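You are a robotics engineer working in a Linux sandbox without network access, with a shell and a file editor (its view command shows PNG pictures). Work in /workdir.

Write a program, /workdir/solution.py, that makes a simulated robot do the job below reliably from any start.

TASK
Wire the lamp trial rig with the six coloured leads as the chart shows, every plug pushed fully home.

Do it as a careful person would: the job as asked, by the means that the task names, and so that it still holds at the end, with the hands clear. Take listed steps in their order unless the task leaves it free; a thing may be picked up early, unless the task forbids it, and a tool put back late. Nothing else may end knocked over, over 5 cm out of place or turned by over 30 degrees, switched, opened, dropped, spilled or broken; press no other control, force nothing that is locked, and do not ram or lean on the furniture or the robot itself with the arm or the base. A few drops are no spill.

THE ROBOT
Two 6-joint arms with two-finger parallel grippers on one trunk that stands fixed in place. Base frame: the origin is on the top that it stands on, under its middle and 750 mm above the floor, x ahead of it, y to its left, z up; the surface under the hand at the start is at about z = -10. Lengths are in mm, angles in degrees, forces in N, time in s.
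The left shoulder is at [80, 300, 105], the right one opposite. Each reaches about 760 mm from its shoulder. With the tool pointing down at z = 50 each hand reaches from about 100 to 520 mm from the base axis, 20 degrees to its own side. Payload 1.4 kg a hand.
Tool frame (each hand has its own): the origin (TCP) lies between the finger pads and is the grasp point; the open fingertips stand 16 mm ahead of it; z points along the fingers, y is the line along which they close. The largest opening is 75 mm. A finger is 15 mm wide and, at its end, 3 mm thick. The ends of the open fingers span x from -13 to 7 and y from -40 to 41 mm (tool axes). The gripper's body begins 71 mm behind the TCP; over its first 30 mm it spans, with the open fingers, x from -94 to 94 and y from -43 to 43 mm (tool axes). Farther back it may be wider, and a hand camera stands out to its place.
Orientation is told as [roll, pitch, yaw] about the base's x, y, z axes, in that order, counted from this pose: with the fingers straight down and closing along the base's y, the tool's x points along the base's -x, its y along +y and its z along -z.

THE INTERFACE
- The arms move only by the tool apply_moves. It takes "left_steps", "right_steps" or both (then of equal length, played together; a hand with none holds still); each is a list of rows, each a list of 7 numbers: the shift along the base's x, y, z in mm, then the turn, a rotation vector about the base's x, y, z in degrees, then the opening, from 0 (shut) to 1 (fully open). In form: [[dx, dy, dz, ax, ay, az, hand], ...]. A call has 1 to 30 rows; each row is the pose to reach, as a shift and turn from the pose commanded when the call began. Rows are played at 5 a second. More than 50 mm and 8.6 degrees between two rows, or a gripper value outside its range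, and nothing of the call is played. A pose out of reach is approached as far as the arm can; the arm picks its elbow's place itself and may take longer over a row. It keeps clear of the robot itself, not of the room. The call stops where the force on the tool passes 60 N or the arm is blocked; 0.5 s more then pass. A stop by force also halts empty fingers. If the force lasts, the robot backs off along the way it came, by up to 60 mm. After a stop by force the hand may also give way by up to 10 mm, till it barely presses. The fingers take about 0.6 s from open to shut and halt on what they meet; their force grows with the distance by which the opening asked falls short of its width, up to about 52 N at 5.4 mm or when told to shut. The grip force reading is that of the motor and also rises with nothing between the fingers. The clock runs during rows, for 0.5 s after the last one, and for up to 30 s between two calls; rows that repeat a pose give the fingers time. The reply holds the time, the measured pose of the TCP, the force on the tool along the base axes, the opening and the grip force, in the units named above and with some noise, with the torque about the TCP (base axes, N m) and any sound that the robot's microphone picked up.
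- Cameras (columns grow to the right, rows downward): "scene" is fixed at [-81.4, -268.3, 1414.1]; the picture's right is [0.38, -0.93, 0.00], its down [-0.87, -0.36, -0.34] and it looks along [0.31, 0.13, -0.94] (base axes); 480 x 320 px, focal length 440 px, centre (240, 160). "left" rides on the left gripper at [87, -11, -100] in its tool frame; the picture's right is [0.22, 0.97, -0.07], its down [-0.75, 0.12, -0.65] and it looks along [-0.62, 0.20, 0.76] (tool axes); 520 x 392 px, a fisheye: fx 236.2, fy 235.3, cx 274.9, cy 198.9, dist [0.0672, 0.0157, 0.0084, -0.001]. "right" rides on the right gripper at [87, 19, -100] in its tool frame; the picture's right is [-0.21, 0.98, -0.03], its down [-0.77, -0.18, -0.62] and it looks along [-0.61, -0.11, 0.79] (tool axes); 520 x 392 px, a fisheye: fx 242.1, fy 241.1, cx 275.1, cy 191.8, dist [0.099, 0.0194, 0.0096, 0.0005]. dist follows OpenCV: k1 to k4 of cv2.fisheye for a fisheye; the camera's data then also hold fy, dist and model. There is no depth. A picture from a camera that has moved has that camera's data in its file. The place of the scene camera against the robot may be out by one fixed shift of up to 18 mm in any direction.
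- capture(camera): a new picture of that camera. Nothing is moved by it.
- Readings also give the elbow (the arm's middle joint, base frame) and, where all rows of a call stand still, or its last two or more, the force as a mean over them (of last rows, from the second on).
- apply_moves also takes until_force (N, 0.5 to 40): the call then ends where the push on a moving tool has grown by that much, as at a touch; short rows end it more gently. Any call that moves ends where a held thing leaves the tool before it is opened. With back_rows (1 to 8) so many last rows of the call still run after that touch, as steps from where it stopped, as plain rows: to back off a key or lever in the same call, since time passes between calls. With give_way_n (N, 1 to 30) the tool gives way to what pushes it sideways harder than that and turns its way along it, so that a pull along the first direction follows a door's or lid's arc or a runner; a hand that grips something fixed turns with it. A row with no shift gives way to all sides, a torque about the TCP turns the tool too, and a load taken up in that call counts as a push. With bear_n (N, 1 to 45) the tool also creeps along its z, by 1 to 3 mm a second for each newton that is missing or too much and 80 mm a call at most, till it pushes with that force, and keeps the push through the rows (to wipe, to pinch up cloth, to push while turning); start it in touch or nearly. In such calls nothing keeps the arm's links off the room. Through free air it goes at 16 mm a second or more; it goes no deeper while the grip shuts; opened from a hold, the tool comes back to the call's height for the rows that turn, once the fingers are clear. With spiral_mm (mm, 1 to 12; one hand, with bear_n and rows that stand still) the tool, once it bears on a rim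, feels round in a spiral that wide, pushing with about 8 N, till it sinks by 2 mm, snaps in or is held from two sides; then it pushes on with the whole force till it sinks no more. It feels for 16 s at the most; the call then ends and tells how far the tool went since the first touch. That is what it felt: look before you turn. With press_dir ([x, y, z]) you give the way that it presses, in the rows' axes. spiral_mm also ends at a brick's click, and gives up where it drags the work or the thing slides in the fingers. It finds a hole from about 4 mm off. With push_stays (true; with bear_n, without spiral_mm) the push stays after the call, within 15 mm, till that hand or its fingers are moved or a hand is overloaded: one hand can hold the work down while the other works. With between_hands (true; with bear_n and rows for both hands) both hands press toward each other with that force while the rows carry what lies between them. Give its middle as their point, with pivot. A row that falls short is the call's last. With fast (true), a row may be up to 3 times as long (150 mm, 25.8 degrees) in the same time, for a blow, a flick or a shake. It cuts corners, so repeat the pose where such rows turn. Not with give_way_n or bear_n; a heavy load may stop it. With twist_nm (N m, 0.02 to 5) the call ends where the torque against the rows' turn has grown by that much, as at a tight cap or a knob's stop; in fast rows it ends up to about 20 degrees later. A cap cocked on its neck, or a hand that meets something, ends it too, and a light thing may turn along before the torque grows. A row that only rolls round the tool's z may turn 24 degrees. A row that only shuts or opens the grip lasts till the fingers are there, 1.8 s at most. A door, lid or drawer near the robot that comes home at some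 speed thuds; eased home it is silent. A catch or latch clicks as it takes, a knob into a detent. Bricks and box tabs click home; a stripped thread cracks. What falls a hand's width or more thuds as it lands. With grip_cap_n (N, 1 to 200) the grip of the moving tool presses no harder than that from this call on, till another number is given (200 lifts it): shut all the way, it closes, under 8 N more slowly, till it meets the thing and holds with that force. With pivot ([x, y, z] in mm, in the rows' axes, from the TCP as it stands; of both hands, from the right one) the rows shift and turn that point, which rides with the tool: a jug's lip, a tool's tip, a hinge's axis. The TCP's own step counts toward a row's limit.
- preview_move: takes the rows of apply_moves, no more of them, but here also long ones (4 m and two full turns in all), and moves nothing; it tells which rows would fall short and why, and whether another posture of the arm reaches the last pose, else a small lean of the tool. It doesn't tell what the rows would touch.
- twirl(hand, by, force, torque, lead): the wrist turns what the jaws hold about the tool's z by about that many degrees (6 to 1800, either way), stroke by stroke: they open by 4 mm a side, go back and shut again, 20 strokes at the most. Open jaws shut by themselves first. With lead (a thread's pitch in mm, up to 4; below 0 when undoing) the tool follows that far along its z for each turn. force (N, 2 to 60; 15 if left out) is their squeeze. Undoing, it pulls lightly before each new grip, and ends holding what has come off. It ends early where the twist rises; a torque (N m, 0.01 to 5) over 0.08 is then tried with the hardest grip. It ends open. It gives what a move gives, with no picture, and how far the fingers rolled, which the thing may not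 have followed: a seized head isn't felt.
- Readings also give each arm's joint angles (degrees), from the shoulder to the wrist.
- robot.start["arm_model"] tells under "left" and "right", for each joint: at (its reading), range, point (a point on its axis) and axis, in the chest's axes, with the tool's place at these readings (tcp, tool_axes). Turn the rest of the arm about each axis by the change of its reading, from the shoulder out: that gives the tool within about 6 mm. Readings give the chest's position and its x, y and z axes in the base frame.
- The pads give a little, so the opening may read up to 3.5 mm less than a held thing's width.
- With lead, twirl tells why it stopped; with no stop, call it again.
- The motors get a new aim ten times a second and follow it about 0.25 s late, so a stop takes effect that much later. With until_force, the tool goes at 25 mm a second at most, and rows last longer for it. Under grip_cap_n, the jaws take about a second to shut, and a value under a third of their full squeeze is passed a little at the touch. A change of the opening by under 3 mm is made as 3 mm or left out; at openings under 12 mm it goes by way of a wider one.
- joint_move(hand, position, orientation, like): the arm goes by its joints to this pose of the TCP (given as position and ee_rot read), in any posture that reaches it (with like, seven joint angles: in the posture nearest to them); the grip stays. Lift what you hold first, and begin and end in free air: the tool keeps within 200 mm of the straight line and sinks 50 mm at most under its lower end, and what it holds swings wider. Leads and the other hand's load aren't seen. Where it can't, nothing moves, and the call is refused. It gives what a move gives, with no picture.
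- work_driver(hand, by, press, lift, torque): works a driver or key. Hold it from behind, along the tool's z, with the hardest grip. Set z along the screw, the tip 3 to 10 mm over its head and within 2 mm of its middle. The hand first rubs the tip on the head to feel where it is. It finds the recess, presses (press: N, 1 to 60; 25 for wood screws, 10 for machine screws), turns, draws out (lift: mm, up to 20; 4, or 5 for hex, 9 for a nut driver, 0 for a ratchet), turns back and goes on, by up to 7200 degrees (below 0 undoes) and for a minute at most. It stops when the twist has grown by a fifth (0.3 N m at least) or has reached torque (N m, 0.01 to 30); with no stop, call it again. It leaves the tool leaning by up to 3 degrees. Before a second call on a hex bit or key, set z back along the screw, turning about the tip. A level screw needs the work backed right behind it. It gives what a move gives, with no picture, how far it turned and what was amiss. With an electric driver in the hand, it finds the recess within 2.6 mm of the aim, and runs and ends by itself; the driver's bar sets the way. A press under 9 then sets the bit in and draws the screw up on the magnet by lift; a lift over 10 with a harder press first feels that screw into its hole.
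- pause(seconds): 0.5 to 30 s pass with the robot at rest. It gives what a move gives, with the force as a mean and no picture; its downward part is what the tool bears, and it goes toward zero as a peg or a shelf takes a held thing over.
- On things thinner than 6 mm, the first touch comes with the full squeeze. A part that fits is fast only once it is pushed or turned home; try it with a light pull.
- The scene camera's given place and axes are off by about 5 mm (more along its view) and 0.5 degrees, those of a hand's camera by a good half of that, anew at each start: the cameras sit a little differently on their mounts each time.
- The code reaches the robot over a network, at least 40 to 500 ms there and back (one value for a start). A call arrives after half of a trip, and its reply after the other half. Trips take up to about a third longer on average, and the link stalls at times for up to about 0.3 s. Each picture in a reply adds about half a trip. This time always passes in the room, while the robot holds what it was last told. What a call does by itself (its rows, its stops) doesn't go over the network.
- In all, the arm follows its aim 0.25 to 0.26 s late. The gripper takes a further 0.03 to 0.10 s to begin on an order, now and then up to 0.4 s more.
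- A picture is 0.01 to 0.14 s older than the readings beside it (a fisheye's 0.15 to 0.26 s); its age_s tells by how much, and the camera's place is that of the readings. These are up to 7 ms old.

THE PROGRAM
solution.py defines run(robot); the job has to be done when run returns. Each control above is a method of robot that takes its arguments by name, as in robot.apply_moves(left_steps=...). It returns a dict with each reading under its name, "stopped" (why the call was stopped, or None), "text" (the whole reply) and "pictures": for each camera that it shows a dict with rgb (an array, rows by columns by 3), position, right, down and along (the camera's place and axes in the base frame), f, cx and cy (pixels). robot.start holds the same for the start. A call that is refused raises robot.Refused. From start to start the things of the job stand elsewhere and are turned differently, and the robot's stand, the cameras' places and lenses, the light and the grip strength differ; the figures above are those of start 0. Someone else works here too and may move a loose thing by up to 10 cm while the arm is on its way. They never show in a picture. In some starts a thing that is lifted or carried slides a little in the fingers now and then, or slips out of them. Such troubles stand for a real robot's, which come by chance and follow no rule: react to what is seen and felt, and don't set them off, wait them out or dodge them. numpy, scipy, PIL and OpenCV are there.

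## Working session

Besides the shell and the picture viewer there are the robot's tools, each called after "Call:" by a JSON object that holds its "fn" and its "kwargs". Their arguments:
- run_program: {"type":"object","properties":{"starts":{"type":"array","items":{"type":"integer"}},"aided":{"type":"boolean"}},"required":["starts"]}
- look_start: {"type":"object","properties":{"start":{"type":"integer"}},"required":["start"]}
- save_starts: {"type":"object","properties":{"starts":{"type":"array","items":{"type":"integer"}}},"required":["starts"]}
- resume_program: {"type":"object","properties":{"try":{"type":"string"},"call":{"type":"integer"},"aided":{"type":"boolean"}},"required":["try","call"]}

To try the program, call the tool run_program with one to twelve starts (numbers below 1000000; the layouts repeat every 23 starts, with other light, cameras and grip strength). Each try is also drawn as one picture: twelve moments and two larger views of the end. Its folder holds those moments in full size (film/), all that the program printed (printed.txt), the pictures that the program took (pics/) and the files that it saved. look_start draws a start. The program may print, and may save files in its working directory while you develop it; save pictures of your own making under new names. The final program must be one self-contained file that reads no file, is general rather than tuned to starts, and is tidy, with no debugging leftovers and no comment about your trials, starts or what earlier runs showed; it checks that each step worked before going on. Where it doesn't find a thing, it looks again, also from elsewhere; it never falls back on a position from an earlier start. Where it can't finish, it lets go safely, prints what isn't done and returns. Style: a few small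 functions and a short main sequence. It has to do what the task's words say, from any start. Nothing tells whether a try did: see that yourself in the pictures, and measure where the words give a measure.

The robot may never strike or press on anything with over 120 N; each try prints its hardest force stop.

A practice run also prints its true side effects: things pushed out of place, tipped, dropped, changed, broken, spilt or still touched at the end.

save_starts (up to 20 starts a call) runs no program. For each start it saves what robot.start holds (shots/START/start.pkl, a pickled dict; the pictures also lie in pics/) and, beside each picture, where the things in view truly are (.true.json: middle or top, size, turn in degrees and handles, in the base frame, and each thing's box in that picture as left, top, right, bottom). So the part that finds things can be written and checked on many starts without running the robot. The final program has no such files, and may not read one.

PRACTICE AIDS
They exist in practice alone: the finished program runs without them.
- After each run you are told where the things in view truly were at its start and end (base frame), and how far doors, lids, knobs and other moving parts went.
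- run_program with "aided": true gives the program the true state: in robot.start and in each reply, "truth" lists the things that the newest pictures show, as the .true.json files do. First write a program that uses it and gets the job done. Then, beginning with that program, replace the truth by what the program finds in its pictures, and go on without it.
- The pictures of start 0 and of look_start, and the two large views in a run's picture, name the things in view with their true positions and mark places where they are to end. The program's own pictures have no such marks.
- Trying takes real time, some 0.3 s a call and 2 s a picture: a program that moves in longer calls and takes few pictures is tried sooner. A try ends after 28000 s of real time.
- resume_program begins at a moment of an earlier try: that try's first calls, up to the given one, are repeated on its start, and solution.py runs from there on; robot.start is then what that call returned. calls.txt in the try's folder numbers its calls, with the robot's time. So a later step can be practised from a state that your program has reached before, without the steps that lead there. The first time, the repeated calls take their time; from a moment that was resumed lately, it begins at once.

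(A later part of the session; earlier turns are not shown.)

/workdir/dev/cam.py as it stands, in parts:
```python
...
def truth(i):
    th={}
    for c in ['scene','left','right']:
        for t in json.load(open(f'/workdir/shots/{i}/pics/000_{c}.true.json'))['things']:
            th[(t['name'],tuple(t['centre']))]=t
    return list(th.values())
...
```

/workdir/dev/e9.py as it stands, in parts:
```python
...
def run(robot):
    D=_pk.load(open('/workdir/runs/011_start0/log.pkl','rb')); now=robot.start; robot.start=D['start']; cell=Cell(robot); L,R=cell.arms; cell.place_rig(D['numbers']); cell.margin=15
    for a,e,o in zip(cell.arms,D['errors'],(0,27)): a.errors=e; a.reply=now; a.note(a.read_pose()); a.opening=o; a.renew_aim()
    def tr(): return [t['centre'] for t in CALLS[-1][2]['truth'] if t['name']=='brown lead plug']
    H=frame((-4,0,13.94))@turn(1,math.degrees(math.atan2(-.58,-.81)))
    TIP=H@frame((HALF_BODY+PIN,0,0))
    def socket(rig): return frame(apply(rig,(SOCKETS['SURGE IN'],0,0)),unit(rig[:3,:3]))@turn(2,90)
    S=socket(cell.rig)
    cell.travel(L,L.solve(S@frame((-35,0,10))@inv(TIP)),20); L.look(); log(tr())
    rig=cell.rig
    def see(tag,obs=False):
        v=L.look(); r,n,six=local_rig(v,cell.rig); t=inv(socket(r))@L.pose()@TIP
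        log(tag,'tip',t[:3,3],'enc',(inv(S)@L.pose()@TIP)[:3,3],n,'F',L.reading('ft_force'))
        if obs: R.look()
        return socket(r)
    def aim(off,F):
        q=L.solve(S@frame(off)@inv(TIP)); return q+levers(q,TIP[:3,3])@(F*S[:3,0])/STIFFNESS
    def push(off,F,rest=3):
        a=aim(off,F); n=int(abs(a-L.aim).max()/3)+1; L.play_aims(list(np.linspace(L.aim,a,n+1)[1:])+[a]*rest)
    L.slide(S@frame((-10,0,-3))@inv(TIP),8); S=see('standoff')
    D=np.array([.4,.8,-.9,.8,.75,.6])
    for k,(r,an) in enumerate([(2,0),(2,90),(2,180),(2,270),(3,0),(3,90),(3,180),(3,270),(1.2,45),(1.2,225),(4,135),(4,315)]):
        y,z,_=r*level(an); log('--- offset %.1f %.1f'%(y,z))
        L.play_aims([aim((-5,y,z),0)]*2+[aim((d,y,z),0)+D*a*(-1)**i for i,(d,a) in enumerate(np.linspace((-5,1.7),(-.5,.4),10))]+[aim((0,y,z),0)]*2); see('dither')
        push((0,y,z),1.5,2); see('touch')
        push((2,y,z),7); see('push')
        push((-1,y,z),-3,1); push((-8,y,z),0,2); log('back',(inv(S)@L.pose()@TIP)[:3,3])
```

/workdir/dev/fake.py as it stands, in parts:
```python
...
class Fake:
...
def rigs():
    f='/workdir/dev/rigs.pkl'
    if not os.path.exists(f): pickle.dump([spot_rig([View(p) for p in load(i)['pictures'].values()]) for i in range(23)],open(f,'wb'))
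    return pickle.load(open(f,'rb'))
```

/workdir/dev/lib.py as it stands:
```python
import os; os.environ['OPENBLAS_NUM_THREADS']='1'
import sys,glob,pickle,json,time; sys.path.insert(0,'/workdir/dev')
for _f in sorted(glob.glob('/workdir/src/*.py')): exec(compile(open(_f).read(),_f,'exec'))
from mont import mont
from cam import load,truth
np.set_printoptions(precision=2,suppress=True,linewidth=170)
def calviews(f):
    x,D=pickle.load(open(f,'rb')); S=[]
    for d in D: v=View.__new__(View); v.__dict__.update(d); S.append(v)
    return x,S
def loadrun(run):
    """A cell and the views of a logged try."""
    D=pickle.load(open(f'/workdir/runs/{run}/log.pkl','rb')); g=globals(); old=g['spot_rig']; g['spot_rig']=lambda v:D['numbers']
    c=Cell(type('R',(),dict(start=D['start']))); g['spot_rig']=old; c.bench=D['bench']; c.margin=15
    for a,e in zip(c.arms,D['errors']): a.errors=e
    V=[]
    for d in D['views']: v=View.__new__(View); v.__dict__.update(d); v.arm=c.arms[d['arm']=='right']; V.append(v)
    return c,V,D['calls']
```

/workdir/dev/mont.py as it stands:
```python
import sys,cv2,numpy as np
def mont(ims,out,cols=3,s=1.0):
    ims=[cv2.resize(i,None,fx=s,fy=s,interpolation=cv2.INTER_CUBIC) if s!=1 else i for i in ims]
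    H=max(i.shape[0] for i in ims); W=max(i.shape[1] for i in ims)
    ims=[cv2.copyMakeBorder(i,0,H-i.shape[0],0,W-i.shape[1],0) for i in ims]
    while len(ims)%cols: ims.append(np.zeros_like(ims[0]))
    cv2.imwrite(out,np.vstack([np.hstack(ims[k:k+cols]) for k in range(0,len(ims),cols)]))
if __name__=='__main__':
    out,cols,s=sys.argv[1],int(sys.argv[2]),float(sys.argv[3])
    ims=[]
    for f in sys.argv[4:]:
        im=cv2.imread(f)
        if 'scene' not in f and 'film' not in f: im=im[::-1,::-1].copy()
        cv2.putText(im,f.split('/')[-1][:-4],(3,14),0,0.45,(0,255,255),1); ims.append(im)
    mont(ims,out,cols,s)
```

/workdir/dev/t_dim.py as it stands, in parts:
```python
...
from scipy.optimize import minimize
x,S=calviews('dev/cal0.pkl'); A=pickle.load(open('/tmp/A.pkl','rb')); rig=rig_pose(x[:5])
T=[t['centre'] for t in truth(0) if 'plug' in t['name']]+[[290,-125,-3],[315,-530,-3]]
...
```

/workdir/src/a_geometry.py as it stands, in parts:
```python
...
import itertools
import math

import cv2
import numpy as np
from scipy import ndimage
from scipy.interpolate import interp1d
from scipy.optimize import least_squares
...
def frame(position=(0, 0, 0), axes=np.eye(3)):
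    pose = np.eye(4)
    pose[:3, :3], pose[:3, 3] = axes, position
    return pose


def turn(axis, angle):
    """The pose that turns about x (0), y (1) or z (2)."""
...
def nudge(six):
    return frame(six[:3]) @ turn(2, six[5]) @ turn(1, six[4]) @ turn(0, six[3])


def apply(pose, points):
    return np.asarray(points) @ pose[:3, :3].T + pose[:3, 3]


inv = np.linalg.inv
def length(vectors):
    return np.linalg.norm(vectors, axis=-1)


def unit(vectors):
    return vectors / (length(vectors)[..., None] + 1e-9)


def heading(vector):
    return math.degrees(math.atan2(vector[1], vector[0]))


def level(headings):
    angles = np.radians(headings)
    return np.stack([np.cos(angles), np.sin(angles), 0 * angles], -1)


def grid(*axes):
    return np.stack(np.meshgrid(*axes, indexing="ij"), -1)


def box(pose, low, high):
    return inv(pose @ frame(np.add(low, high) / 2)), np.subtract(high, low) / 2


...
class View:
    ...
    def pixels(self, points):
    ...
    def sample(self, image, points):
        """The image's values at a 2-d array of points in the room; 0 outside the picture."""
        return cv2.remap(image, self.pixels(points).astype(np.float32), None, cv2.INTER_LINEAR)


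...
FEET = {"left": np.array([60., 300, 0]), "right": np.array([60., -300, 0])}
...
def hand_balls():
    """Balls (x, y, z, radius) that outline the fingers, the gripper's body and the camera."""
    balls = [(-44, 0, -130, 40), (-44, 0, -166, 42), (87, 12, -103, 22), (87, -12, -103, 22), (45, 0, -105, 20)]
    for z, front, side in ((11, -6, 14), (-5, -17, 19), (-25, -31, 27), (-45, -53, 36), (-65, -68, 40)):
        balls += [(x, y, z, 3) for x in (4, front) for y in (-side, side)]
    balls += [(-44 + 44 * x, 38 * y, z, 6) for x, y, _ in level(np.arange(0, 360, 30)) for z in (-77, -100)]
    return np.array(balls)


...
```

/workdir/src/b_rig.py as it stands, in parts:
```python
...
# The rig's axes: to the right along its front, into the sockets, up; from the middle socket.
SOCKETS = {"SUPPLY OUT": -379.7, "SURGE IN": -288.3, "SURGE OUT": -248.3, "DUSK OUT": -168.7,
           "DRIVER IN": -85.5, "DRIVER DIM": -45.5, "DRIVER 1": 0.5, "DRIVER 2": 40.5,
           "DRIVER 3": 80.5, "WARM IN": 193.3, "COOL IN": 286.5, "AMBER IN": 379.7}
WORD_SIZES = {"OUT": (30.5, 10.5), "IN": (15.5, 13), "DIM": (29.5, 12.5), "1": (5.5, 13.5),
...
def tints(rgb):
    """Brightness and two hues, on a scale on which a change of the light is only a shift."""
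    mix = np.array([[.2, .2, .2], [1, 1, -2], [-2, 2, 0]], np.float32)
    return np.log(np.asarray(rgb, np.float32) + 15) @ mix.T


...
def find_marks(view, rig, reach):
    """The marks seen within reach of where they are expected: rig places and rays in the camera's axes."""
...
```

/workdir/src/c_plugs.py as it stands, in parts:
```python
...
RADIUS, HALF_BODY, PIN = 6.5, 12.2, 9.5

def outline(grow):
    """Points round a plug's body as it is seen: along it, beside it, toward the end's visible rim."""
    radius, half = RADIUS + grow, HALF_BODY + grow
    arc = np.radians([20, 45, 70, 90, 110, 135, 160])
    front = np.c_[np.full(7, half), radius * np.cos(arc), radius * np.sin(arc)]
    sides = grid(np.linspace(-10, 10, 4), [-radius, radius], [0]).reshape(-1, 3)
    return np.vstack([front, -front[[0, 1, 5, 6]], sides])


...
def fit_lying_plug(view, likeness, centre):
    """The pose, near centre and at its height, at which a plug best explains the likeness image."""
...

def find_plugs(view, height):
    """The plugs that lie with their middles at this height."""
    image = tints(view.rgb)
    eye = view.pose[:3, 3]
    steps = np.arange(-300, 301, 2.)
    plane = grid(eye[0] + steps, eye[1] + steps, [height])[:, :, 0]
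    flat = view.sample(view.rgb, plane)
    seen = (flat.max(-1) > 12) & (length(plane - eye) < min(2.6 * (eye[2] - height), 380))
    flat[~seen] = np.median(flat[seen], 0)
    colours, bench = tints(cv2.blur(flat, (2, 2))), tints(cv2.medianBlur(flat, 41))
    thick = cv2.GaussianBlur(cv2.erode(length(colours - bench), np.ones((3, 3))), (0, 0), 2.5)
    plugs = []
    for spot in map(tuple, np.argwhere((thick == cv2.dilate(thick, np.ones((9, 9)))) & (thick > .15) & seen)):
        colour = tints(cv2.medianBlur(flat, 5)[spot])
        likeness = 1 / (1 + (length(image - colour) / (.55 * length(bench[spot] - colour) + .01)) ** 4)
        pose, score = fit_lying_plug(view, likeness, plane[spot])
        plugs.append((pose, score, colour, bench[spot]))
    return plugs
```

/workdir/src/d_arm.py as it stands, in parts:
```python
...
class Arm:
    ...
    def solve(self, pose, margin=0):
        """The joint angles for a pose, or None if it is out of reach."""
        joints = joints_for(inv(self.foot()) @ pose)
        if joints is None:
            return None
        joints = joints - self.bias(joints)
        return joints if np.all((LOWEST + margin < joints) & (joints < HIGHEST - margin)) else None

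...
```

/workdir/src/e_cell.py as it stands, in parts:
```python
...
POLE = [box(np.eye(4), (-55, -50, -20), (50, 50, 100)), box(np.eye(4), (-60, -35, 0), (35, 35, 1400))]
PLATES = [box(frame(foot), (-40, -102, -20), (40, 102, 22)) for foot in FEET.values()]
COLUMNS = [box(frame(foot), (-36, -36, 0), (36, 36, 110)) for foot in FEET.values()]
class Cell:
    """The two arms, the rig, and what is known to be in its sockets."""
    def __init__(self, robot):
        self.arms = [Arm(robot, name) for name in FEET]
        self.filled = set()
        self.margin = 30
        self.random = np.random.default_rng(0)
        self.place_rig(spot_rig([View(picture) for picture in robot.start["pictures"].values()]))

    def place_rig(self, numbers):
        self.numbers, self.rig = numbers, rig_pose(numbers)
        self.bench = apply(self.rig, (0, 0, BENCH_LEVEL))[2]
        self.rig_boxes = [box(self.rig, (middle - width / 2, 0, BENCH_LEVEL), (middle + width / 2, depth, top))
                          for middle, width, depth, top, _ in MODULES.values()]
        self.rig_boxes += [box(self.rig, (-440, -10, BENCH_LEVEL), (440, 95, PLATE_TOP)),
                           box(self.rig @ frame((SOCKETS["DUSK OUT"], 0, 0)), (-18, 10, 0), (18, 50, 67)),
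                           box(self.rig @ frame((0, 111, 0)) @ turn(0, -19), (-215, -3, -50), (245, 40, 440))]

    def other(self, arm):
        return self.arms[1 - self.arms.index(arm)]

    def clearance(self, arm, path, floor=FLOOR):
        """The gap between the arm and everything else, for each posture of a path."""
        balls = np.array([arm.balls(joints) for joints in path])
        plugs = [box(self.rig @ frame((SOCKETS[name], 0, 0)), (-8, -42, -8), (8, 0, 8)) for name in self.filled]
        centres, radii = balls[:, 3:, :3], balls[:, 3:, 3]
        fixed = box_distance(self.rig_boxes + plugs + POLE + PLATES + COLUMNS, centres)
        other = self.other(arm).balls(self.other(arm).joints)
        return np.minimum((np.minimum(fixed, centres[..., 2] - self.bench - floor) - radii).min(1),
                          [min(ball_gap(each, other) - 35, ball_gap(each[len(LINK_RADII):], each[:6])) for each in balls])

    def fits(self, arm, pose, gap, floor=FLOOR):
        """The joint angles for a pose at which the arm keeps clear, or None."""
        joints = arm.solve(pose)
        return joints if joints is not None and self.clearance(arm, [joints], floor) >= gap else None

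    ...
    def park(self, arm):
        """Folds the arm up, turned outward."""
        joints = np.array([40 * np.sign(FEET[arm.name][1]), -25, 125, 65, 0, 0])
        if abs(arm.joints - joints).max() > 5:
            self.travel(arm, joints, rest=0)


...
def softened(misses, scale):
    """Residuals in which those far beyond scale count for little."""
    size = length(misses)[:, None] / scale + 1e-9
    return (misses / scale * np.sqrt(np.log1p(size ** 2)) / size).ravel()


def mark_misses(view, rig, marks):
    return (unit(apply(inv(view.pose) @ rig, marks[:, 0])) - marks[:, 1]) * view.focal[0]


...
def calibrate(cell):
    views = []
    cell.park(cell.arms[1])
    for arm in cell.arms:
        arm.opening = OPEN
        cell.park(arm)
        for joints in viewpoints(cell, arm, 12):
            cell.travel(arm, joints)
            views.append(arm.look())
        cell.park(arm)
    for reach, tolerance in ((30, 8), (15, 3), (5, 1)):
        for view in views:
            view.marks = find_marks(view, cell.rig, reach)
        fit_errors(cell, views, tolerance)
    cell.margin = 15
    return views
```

```bash
cd /workdir && python3 - <<'E'
p='src/a_geometry.py'; s=open(p).read()
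s=s.replace('import math\n','import math\nfrom collections import namedtuple\n').replace('from scipy import ndimage\n','')
s=s.replace("((11, -6, 14), (-5, -17, 19), (-25, -31, 27), (-45, -53, 36), (-65, -68, 40))","((11, -3, 14), (-8, -20, 20), (-29, -38, 28), (-44, -56, 36), (-60, -92, 30))")
open(p,'w').write(s)
p='src/c_plugs.py'; s=open(p).read()
s=s[:s.index('def find_plugs')]+'''def gripper_mask(view):
    """255 where the picture shows the room, 0 where it shows the camera's own gripper or nothing."""
    mask = np.where(cv2.blur(view.rgb, (9, 9)).max(-1) > 8, 255, 0).astype(np.uint8)
    half = view.opening / 2
    finger = np.array([(7, half, 16), (7, half + 4, 16), (7, half + 14, -20), (7, half + 27, -50),
                       (7, half + 27, -70), (7, half, -70), (-58, half, -42)])
    body = (level(range(0, 360, 15)) * 55 + [[[-44, 0, -62]], [[-44, 0, -150]]]).reshape(-1, 3)
    for part in (finger, finger * (1, -1, 1), body):
        cv2.fillConvexPoly(mask, cv2.convexHull(view.pixels(apply(view.tool, part)).astype(np.int32)), 0)
    return mask


def in_sight(view, plane, boxes):
    """Which points of the bench's map the picture shows, near enough and with nothing before them."""
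    eye, height = view.pose[:3, 3], plane[0, 0, 2]
    seen = view.sample(gripper_mask(view), plane)
    for into, half in boxes:
        corners = apply(inv(into), grid(*np.outer(half, (-1, 1))).reshape(-1, 3))
        stretch = (eye[2] - height) / np.maximum(eye[2] - corners[:, 2:], 10)
        shadow = ((eye + (corners - eye) * stretch) - plane[0, 0])[:, 1::-1] / MAP_STEP
        cv2.fillConvexPoly(seen, cv2.convexHull(shadow.astype(np.int32)), 0)
    return (seen > 250) & (length(plane - eye) < min(2.6 * (eye[2] - height), 380))


def find_plugs(view, plane, seen):
    """The plugs that lie on the bench, and a map of how unlike the bare bench each point looks."""
    image, flat = tints(view.rgb), cv2.medianBlur(view.sample(view.rgb, plane), 3)
    flat[~seen] = np.median(flat[seen], 0)
    bench = tints(cv2.medianBlur(flat, 41))
    contrast = length(tints(flat) - bench)
    thick = cv2.GaussianBlur(cv2.erode(contrast, np.ones((3, 3))), (0, 0), 2.5)
    plugs = []
    for i, j in np.argwhere((thick == cv2.dilate(thick, np.ones((9, 9)))) & (thick > .12) & seen):
        colour = tints(np.median(flat[max(i - 2, 0):i + 3, max(j - 2, 0):j + 3], (0, 1)))
        likeness = 1 / (1 + (length(image - colour) / (.55 * length(bench[i, j] - colour) + .01)) ** 4)
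        pose, score = fit_lying_plug(view, likeness, plane[i, j])
        name = min(LEAD_TINTS, key=lambda name: length(colour - bench[i, j] - LEAD_TINTS[name]))
        if score > .55:
            plugs.append(Plug(name, pose, score))
    return plugs, contrast


'''
s=s.replace('''9.5

''','''9.5
Plug = namedtuple("Plug", "colour pose score")
LEAD_TINTS = {"brown": (-.17, .7, -1), "black": (-.55, 0, -.35), "purple": (-.05, -.87, -1),  # against the bench
              "red": (-.4, .9, -2.3), "yellow": (.05, 2, -.8), "white": (.35, .08, -.4)}
MAP_STEP = 2
BENCH_MAP = grid(np.arange(-200., 720, MAP_STEP), np.arange(-850., 850, MAP_STEP), [0])[:, :, 0]

''',1)
open(p,'w').write(s)
p='src/e_cell.py'; s=open(p).read()
s=s.replace('''        self.margin = 30
''','''        self.plugs, self.clutter = [], np.full(BENCH_MAP.shape[:2], .2)
        self.margin = 30
''')
s=s.replace('''    def other(self, arm):''','''    def note_bench(self, view):
        """Renews the list of loose plugs and the map of clutter; tells which points were seen well."""
        plane = BENCH_MAP + (self.bench + RADIUS) * Z
        seen = in_sight(view, plane, self.rig_boxes + self.plug_boxes() + POLE + PLATES + COLUMNS)
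        well_seen = cv2.erode(seen.astype(np.uint8), np.ones((19, 19))) > 0
        if well_seen.any():
            found, contrast = find_plugs(view, plane, seen)
            self.clutter[seen] = contrast[seen] > .25
            earlier = [plug for plug in self.plugs if not on_map(well_seen, plug.pose[:3, 3])]
            self.plugs = []
            for plug in sorted(found + earlier, key=lambda plug: -plug.score):
                if all(length((plug.pose - kept.pose)[:3, 3]) > 12 for kept in self.plugs):
                    self.plugs.append(plug)
        return well_seen

    def plug_boxes(self):
        return [box(self.rig @ frame((SOCKETS[name], 0, 0)), (-8, -42, -8), (8, 0, 8)) for name in self.filled]

    def other(self, arm):''')
s=s.replace('''        plugs = [box(self.rig @ frame((SOCKETS[name], 0, 0)), (-8, -42, -8), (8, 0, 8)) for name in self.filled]
''','').replace('self.rig_boxes + plugs + POLE','self.rig_boxes + self.plug_boxes() + POLE')
s=s.replace('''    cell.margin = 15
    return views
''','''    cell.margin = 15
    for view in views:
        cell.note_bench(view)


def socket_pose(rig, name):
    """The mouth of a socket, with the axes of a plug that points into it."""
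    return frame(apply(rig, (SOCKETS[name], 0, 0)), unit(rig[:3, :3])) @ turn(2, 90)


def see_socket(cell, view, name):
    """Where a socket is against the hand, by the marks around it."""
    marks = find_marks(view, cell.rig, 6)

    def rig(six):
        return view.tool @ nudge(six) @ inv(view.tool) @ cell.rig

    def residuals(six):
        return np.r_[softened(mark_misses(view, rig(six), marks), .7), six / (2, 2, 2, .3, .3, .3)]

    return socket_pose(rig(least_squares(residuals, np.zeros(6)).x), name)
''')
open(p,'w').write(s)
p='src/c_plugs.py'; s=open(p).read()
s=s.replace('def outline(','''def on_map(image, points):
    cells = np.clip(((points - BENCH_MAP[0, 0])[..., :2] / MAP_STEP).round(), 0, np.subtract(image.shape, 1)).astype(int)
    return image[cells[..., 0], cells[..., 1]]


def outline(''')
open(p,'w').write(s)
E
cat > src/f_plan.py <<'E'
# ---------------------------------------------------------------- choosing how to take a plug

HOVER = frame(60 * Z)
TIP = frame((HALF_BODY + PIN) * X)
STAND_OFF = frame((-35, 0, 15))
Grasp = namedtuple("Grasp", "arm grip joints")  # grip: the tool's pose in the plug's axes


def grip_pose(tilt, back=0, flip=0):
    """The fingertips at the plug's underside, back mm behind its middle, the hand leaning back by tilt."""
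    return frame((-back, 0, -RADIUS)) @ turn(2, flip) @ turn(1, 180 - tilt) @ frame((-1 - 5 * np.sign(tilt), 0, -15))


PLUGGING_GRIPS = [grip_pose(tilt, back=8) for tilt in (35, 40, 29)]
MOVING_GRIPS = [grip_pose(tilt, flip=flip) for tilt in (0, 20, -20, 35, -35) for flip in (0, 180)]


def ways_to_take(cell, pose, choices):
    """Those of the (arm, grip) choices with which a plug that lies at this pose can be reached."""
    for arm, grip in choices:
        joints = cell.fits(arm, pose @ grip, gap=3, floor=-8)
        if joints is not None and cell.fits(arm, HOVER @ pose @ grip, gap=6) is not None:
            yield Grasp(arm, grip, joints)


def ways_to_plug(cell, socket):
    """The (arm, grip) choices with which a plug can be pushed into this socket, the nearer arm first."""
    mouth = socket_pose(cell.rig, socket)
    arms = sorted(cell.arms, key=lambda arm: length(FEET[arm.name] - mouth[:3, 3]))
    return [(arm, grip) for arm in arms for grip in PLUGGING_GRIPS
            if all(cell.fits(arm, mouth @ place @ inv(TIP) @ grip, gap=3) is not None
                   for place in (STAND_OFF, frame(PIN * X)))
            and arm.solve(mouth @ frame((20, 0, 40)) @ inv(TIP) @ grip, margin=5) is not None]


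def swing(cell, pose, side):
    """How far a plug is turned away from the rig, counted the way round that leaves its lead unlooped.

    side is 1 for the lead's left end and -1 for its right one."""
    return (heading(pose[:3, 0]) - cell.numbers[3] - 90 * side + 180) % 360 - 180 + 90 * side


def turns_by(start, end, angle):
    """Whether the hand, between these postures, turns by that angle and not the other way round."""
    return abs((end - start) @ (1, 0, 0, 0, 0, -1) - angle) < 180


def plan_plugging(cell, plug, socket, side):
    for grasp in ways_to_take(cell, plug.pose, ways_to_plug(cell, socket)):
        end = grasp.arm.solve(socket_pose(cell.rig, socket) @ STAND_OFF @ inv(TIP) @ grasp.grip)
        if turns_by(grasp.joints, end, -swing(cell, plug.pose, side)):
            return grasp


def places_to_lay(cell, plug, socket, side, anchor):
    """Places for a plug and the turn to each; first those that are bare and bend its lead gently."""
    start, mouth = plug.pose[:3, 3], socket_pose(cell.rig, socket)[:3, 3]
    spots = start + cell.random.uniform((-260, -260, 0), (260, 260, 0), (3000, 3))
    swings = cell.random.uniform(-150, 150, len(spots))
    turns = swings - swing(cell, plug.pose, side)
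    bent = apply(plug.pose, 140 * (np.sinc(turns / 360)[:, None] * level(turns / 2) - X))
    costs = length(spots - bent) + .6 * abs(turns) + 1500 * on_map(cv2.blur(cell.clutter, (35, 35)), spots)
    allowed = apply(inv(cell.rig), spots)[:, 1] < -70
    if anchor is not None:
        allowed &= length(spots - anchor) < max(length(start - anchor), length(mouth - anchor))
    return [(frame(spots[i], plug.pose[:3, :3]) @ turn(2, turns[i]), turns[i]) for i in np.argsort(costs) if allowed[i]]


def plan_moving(cell, plug, socket, side, anchor):
    """A grasp and a place to lay the plug from where it can be plugged in, even if it swings back."""
    grasps = list(ways_to_take(cell, plug.pose, itertools.product(cell.arms, MOVING_GRIPS)))
    choices = ways_to_plug(cell, socket)
    for place, angle in places_to_lay(cell, plug, socket, side, anchor) if grasps else []:
        if all(any(ways_to_take(cell, place @ frame(-30 * X) @ turn(2, by) @ frame(30 * X), choices)) for by in (-25, 25, 0)):
            for grasp in grasps:
                for there in ways_to_take(cell, place, [grasp[:2]]):
                    if turns_by(grasp.joints, there.joints, angle):
                        return grasp, place


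E
cat > dev/t_plan2.py <<'E'
import lib
from fake import *
R=rigs()
W={'brown':("SUPPLY OUT","SURGE IN"),'black':("SURGE OUT","DRIVER IN"),'purple':("DUSK OUT","DRIVER DIM"),'red':("DRIVER 1","COOL IN"),'yellow':("DRIVER 2","WARM IN"),'white':("DRIVER 3","AMBER IN")}
for i in range(23):
    T=[t for t in truth(i) if 'plug' in t['name']]; R[i][2]=np.median([t['centre'][2] for t in T])+35.5
    lib.spot_rig=lambda v:R[i]; f=Fake(i); c=Cell(f); t0=time.time(); c.park(c.arms[1]); c.park(c.arms[0]); c.margin=15
    print('%2d'%i,' '.join(''.join(a.name[0] for a,g in ways_to_plug(c,s)).replace('lll','L').replace('rrr','R') or '--' for s in SOCKETS),end=' | ')
    for col,ss in W.items():
        P=[Plug(col,frame(t['centre'][:2]+[c.bench+RADIUS])@turn(2,t['yaw']+90),1) for t in T if t['name'].startswith(col)]
        if len(P)<2: continue
        P.sort(key=lambda p:apply(inv(c.rig),p.pose[:3,3])[0]); o=col[:2]+':'
        for k,(p,s,side) in enumerate(zip(P,ss,(1,-1))):
            if p.pose[:3,0]@unit((p.pose-P[1-k].pose)[:3,3])<0: p=p._replace(pose=p.pose@turn(2,180))
            g=plan_plugging(c,p,s,side)
            if g: o+=g.arm.name[0].upper()
            else:
                m=plan_moving(c,p,s,side,None)
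                o+='(%s%d,%d)'%(m[0].arm.name[0],heading((inv(p.pose)@m[1])[:3,0]),length((m[1]-p.pose)[:3,3])) if m else '(X%s)'%p.pose[:2,3]
        print(o,end=' ')
    print('%.0fs'%(time.time()-t0))
E
python3 dev/t_plan2.py
```

```text
 0 l L L LR LR RL RL Rl R R R R | br:(l-51,89)(l3,59) bl:(l-74,66)L pu:(l-92,106)L re:R(r-6,58) ye:RR 0s
 1 lr LR RL RL R R -- -- -- R R R | br:RL bl:R(l96,115) pu:R(l134,119) ye:(X[ 180. -348.])R 0s
 2 l LR LR RL Rl R R R R R R R | br:LL bl:L(X[ 82. -83.]) pu:R(l97,115) re:RR ye:R(r43,68) 0s
 3 l L L LR LR RL RL Rll R R R R | br:(X[332. 308.])(l0,79) bl:LL pu:(X[151. 252.])L re:RR ye:(X[ 397. -152.])R 2s
 4 l L LR LR RL RL Rl R R R R R | br:(l-50,89)L re:RR ye:RR 0s
 5 l Lrr LR LR RL Rll R R R R R R | re:(l-41,52)R ye:(l-43,48)R wh:RR 0s
 6 -- llR LR R R R R R R R r -- | br:(X[148.  87.])L bl:R(l57,98) pu:RR re:(r-90,122)R ye:(r-72,45)(X[ 659. -495.]) 0s
 7 l L L Lrr LR RL RL RL Rl R R R | br:(l-39,37)(l49,26) pu:(l-36,35)L re:RR ye:R(X[ 343. -464.]) 0s
 8 l LR LR RL RL Rl R R R R R R | br:(l-138,152)L ye:RR 1s
 9 l LR LR RL RL Rll R R R R R R | br:(l-47,82)L bl:RL pu:RL re:RR ye:(r-37,55)(X[ 339. -587.]) 0s
10 l Lrr LR RL Rll Rl R R R R R R | br:(l-64,37)L ye:(l-22,3)(r56,52) wh:RR 0s
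11 l LR LR RL RL Rl R R R R R R | br:(X[360. 171.])L bl:LL pu:RL re:RR ye:RR 0s
12 l L L L LR LR RL RL Rl R R R | br:LL bl:(l-62,98)L pu:(l1,28)L re:RR ye:RR 0s
13 l LR LR RL RL Rl R R R R R R | bl:(l32,37)(X[  95. -185.]) re:RR ye:RR 0s
14 l Lr LR LR RL RL Rl R R R R R | br:(l-119,106)(l-6,74) bl:RL pu:RR ye:(l-40,35)(r43,34) wh:RR 0s
15 l L L LR RL RL Rll R R R R R | br:(l-41,21)L bl:(X[128. 264.])L pu:LL re:RR ye:R(r10,27) 0s
16 l L L LR LR RL RL Rll R R R R | br:(l-50,37)L bl:(X[163. 241.])L pu:RL re:RR ye:RR 0s
17 l L L L LR LR RL RL Rll R R R | br:LL bl:(l-50,65)L pu:LL re:RR ye:R(r20,60) 0s
18 l L L L LR LR LR RL RL R R R | br:LL bl:LL ye:(l0,57)R 0s
19 l LR LR RL Rll R R R R R R R | br:(l-66,55)L bl:R(l-35,27) pu:R(l54,76) re:(r-26,46)R ye:RR 0s
20 -- r R lR R R R R R R rr -- | re:(r-52,86)R ye:(r-52,80)(X[ 627. -494.]) wh:(r-56,70)(X[ 518. -617.]) 0s
21 l LR LR RL Rll R R R R R R R | br:(r-73,35)(r1,74) bl:(l-14,66)(l48,49) pu:RR re:RR ye:RR 0s
22 l L L L L Lr LR LR LR RL R R | br:LL bl:LL pu:LL re:R(X[ 122. -230.]) ye:RR 0s
```

```bash
cd /workdir && cat > dev/t_f.py <<'E'
from lib import *
c,V,C=loadrun('011_start0'); V2=loadrun('012_start0')[1]; V+=V2+calviews('dev/cal0.pkl')[1]; out=[]
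def side(v,P,F=None,s=.6):
    d=unit((P-v.pose[:3,3])*[1,1,0]); F=frame(P)@turn(2,heading(d)) if F is None else F
    im=v.sample((255*(v.rgb/255)**.6).astype(np.uint8),apply(F,grid(np.arange(120,-120,-s),np.arange(120,-120,-s),[0])[:,:,0,::-1]))[...,::-1].copy()
    for k in range(0,240,20): im[int(k/s),::4]=im[::4,int(k/s)]=(0,255,255)
    im[200]=im[:,200]=(0,0,255); cv2.putText(im,str(P.round())+' from '+str(v.pose[:3,3].round()),(2,12),0,.45,(0,0,255)); out.append(im)
for P,n in (([0,0,80.],3),([60,-300,80.],2),([60,300,80.],1)):
    P=np.array(P); ok=[v for v in V if (abs(v.pixels(P)-[270,196])<[225,170]).all() and abs(v.pixels(P)[0]-250)>125 and v.pose[2,3]<160]
    for v in sorted(ok,key=lambda v:length(v.pose[:3,3]-P))[:2*n:2]: side(v,P)
k=[i for i,v in enumerate(V2) if v.arm.name=='right'][1]; T=V2[k-1].tool
side(V2[k],apply(T,(0,0,-100)),T@frame((0,0,-100))@turn(0,180)@turn(2,-90))
out.append(V2[k].rgb[::-1,::-1,::-1][:,:400])
mont(out,'v/a.png',4)
E
python3 dev/t_f.py
```

```text
Traceback (most recent call last):
  File "/workdir/dev/t_f.py", line 2, in <module>
    c,V,C=loadrun('011_start0'); V2=loadrun('012_start0')[1]; V+=V2+calviews('dev/cal0.pkl')[1]; out=[]
                                    ~~~~~~~^^^^^^^^^^^^^^
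  File "/workdir/dev/lib.py", line 14, in loadrun
    c=Cell(type('R',(),dict(start=D['start']))); g['spot_rig']=old; c.bench=D['bench']; c.margin=15
  File "/workdir/src/e_cell.py", line 14, in __init__
    self.arms = [Arm(robot, name) for name in FEET]
                 ~~~^^^^^^^^^^^^^
  File "/workdir/src/d_arm.py", line 23, in __init__
    self.mount = inv(self.read_pose()) @ View(robot.start["pictures"][name]).pose
                                              ~~~~~~~~~~~~~~~~~~~~~~~^^^^^^
KeyError: 'left'
```

View /workdir/v/a.png

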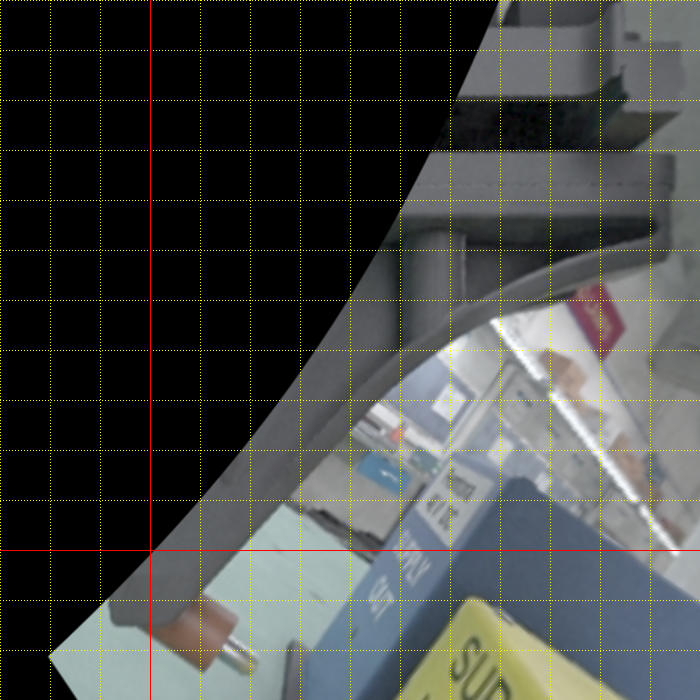

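```bash
cd /workdir && sed -i "s/dict(start=D\['start'\])/dict(start=D['start'] if 'scene' in D['start'].get('pictures',{}) else load(int(run.split('start')[1])))/" dev/lib.py && python3 dev/t_f.py
```

```text
(no output)
```

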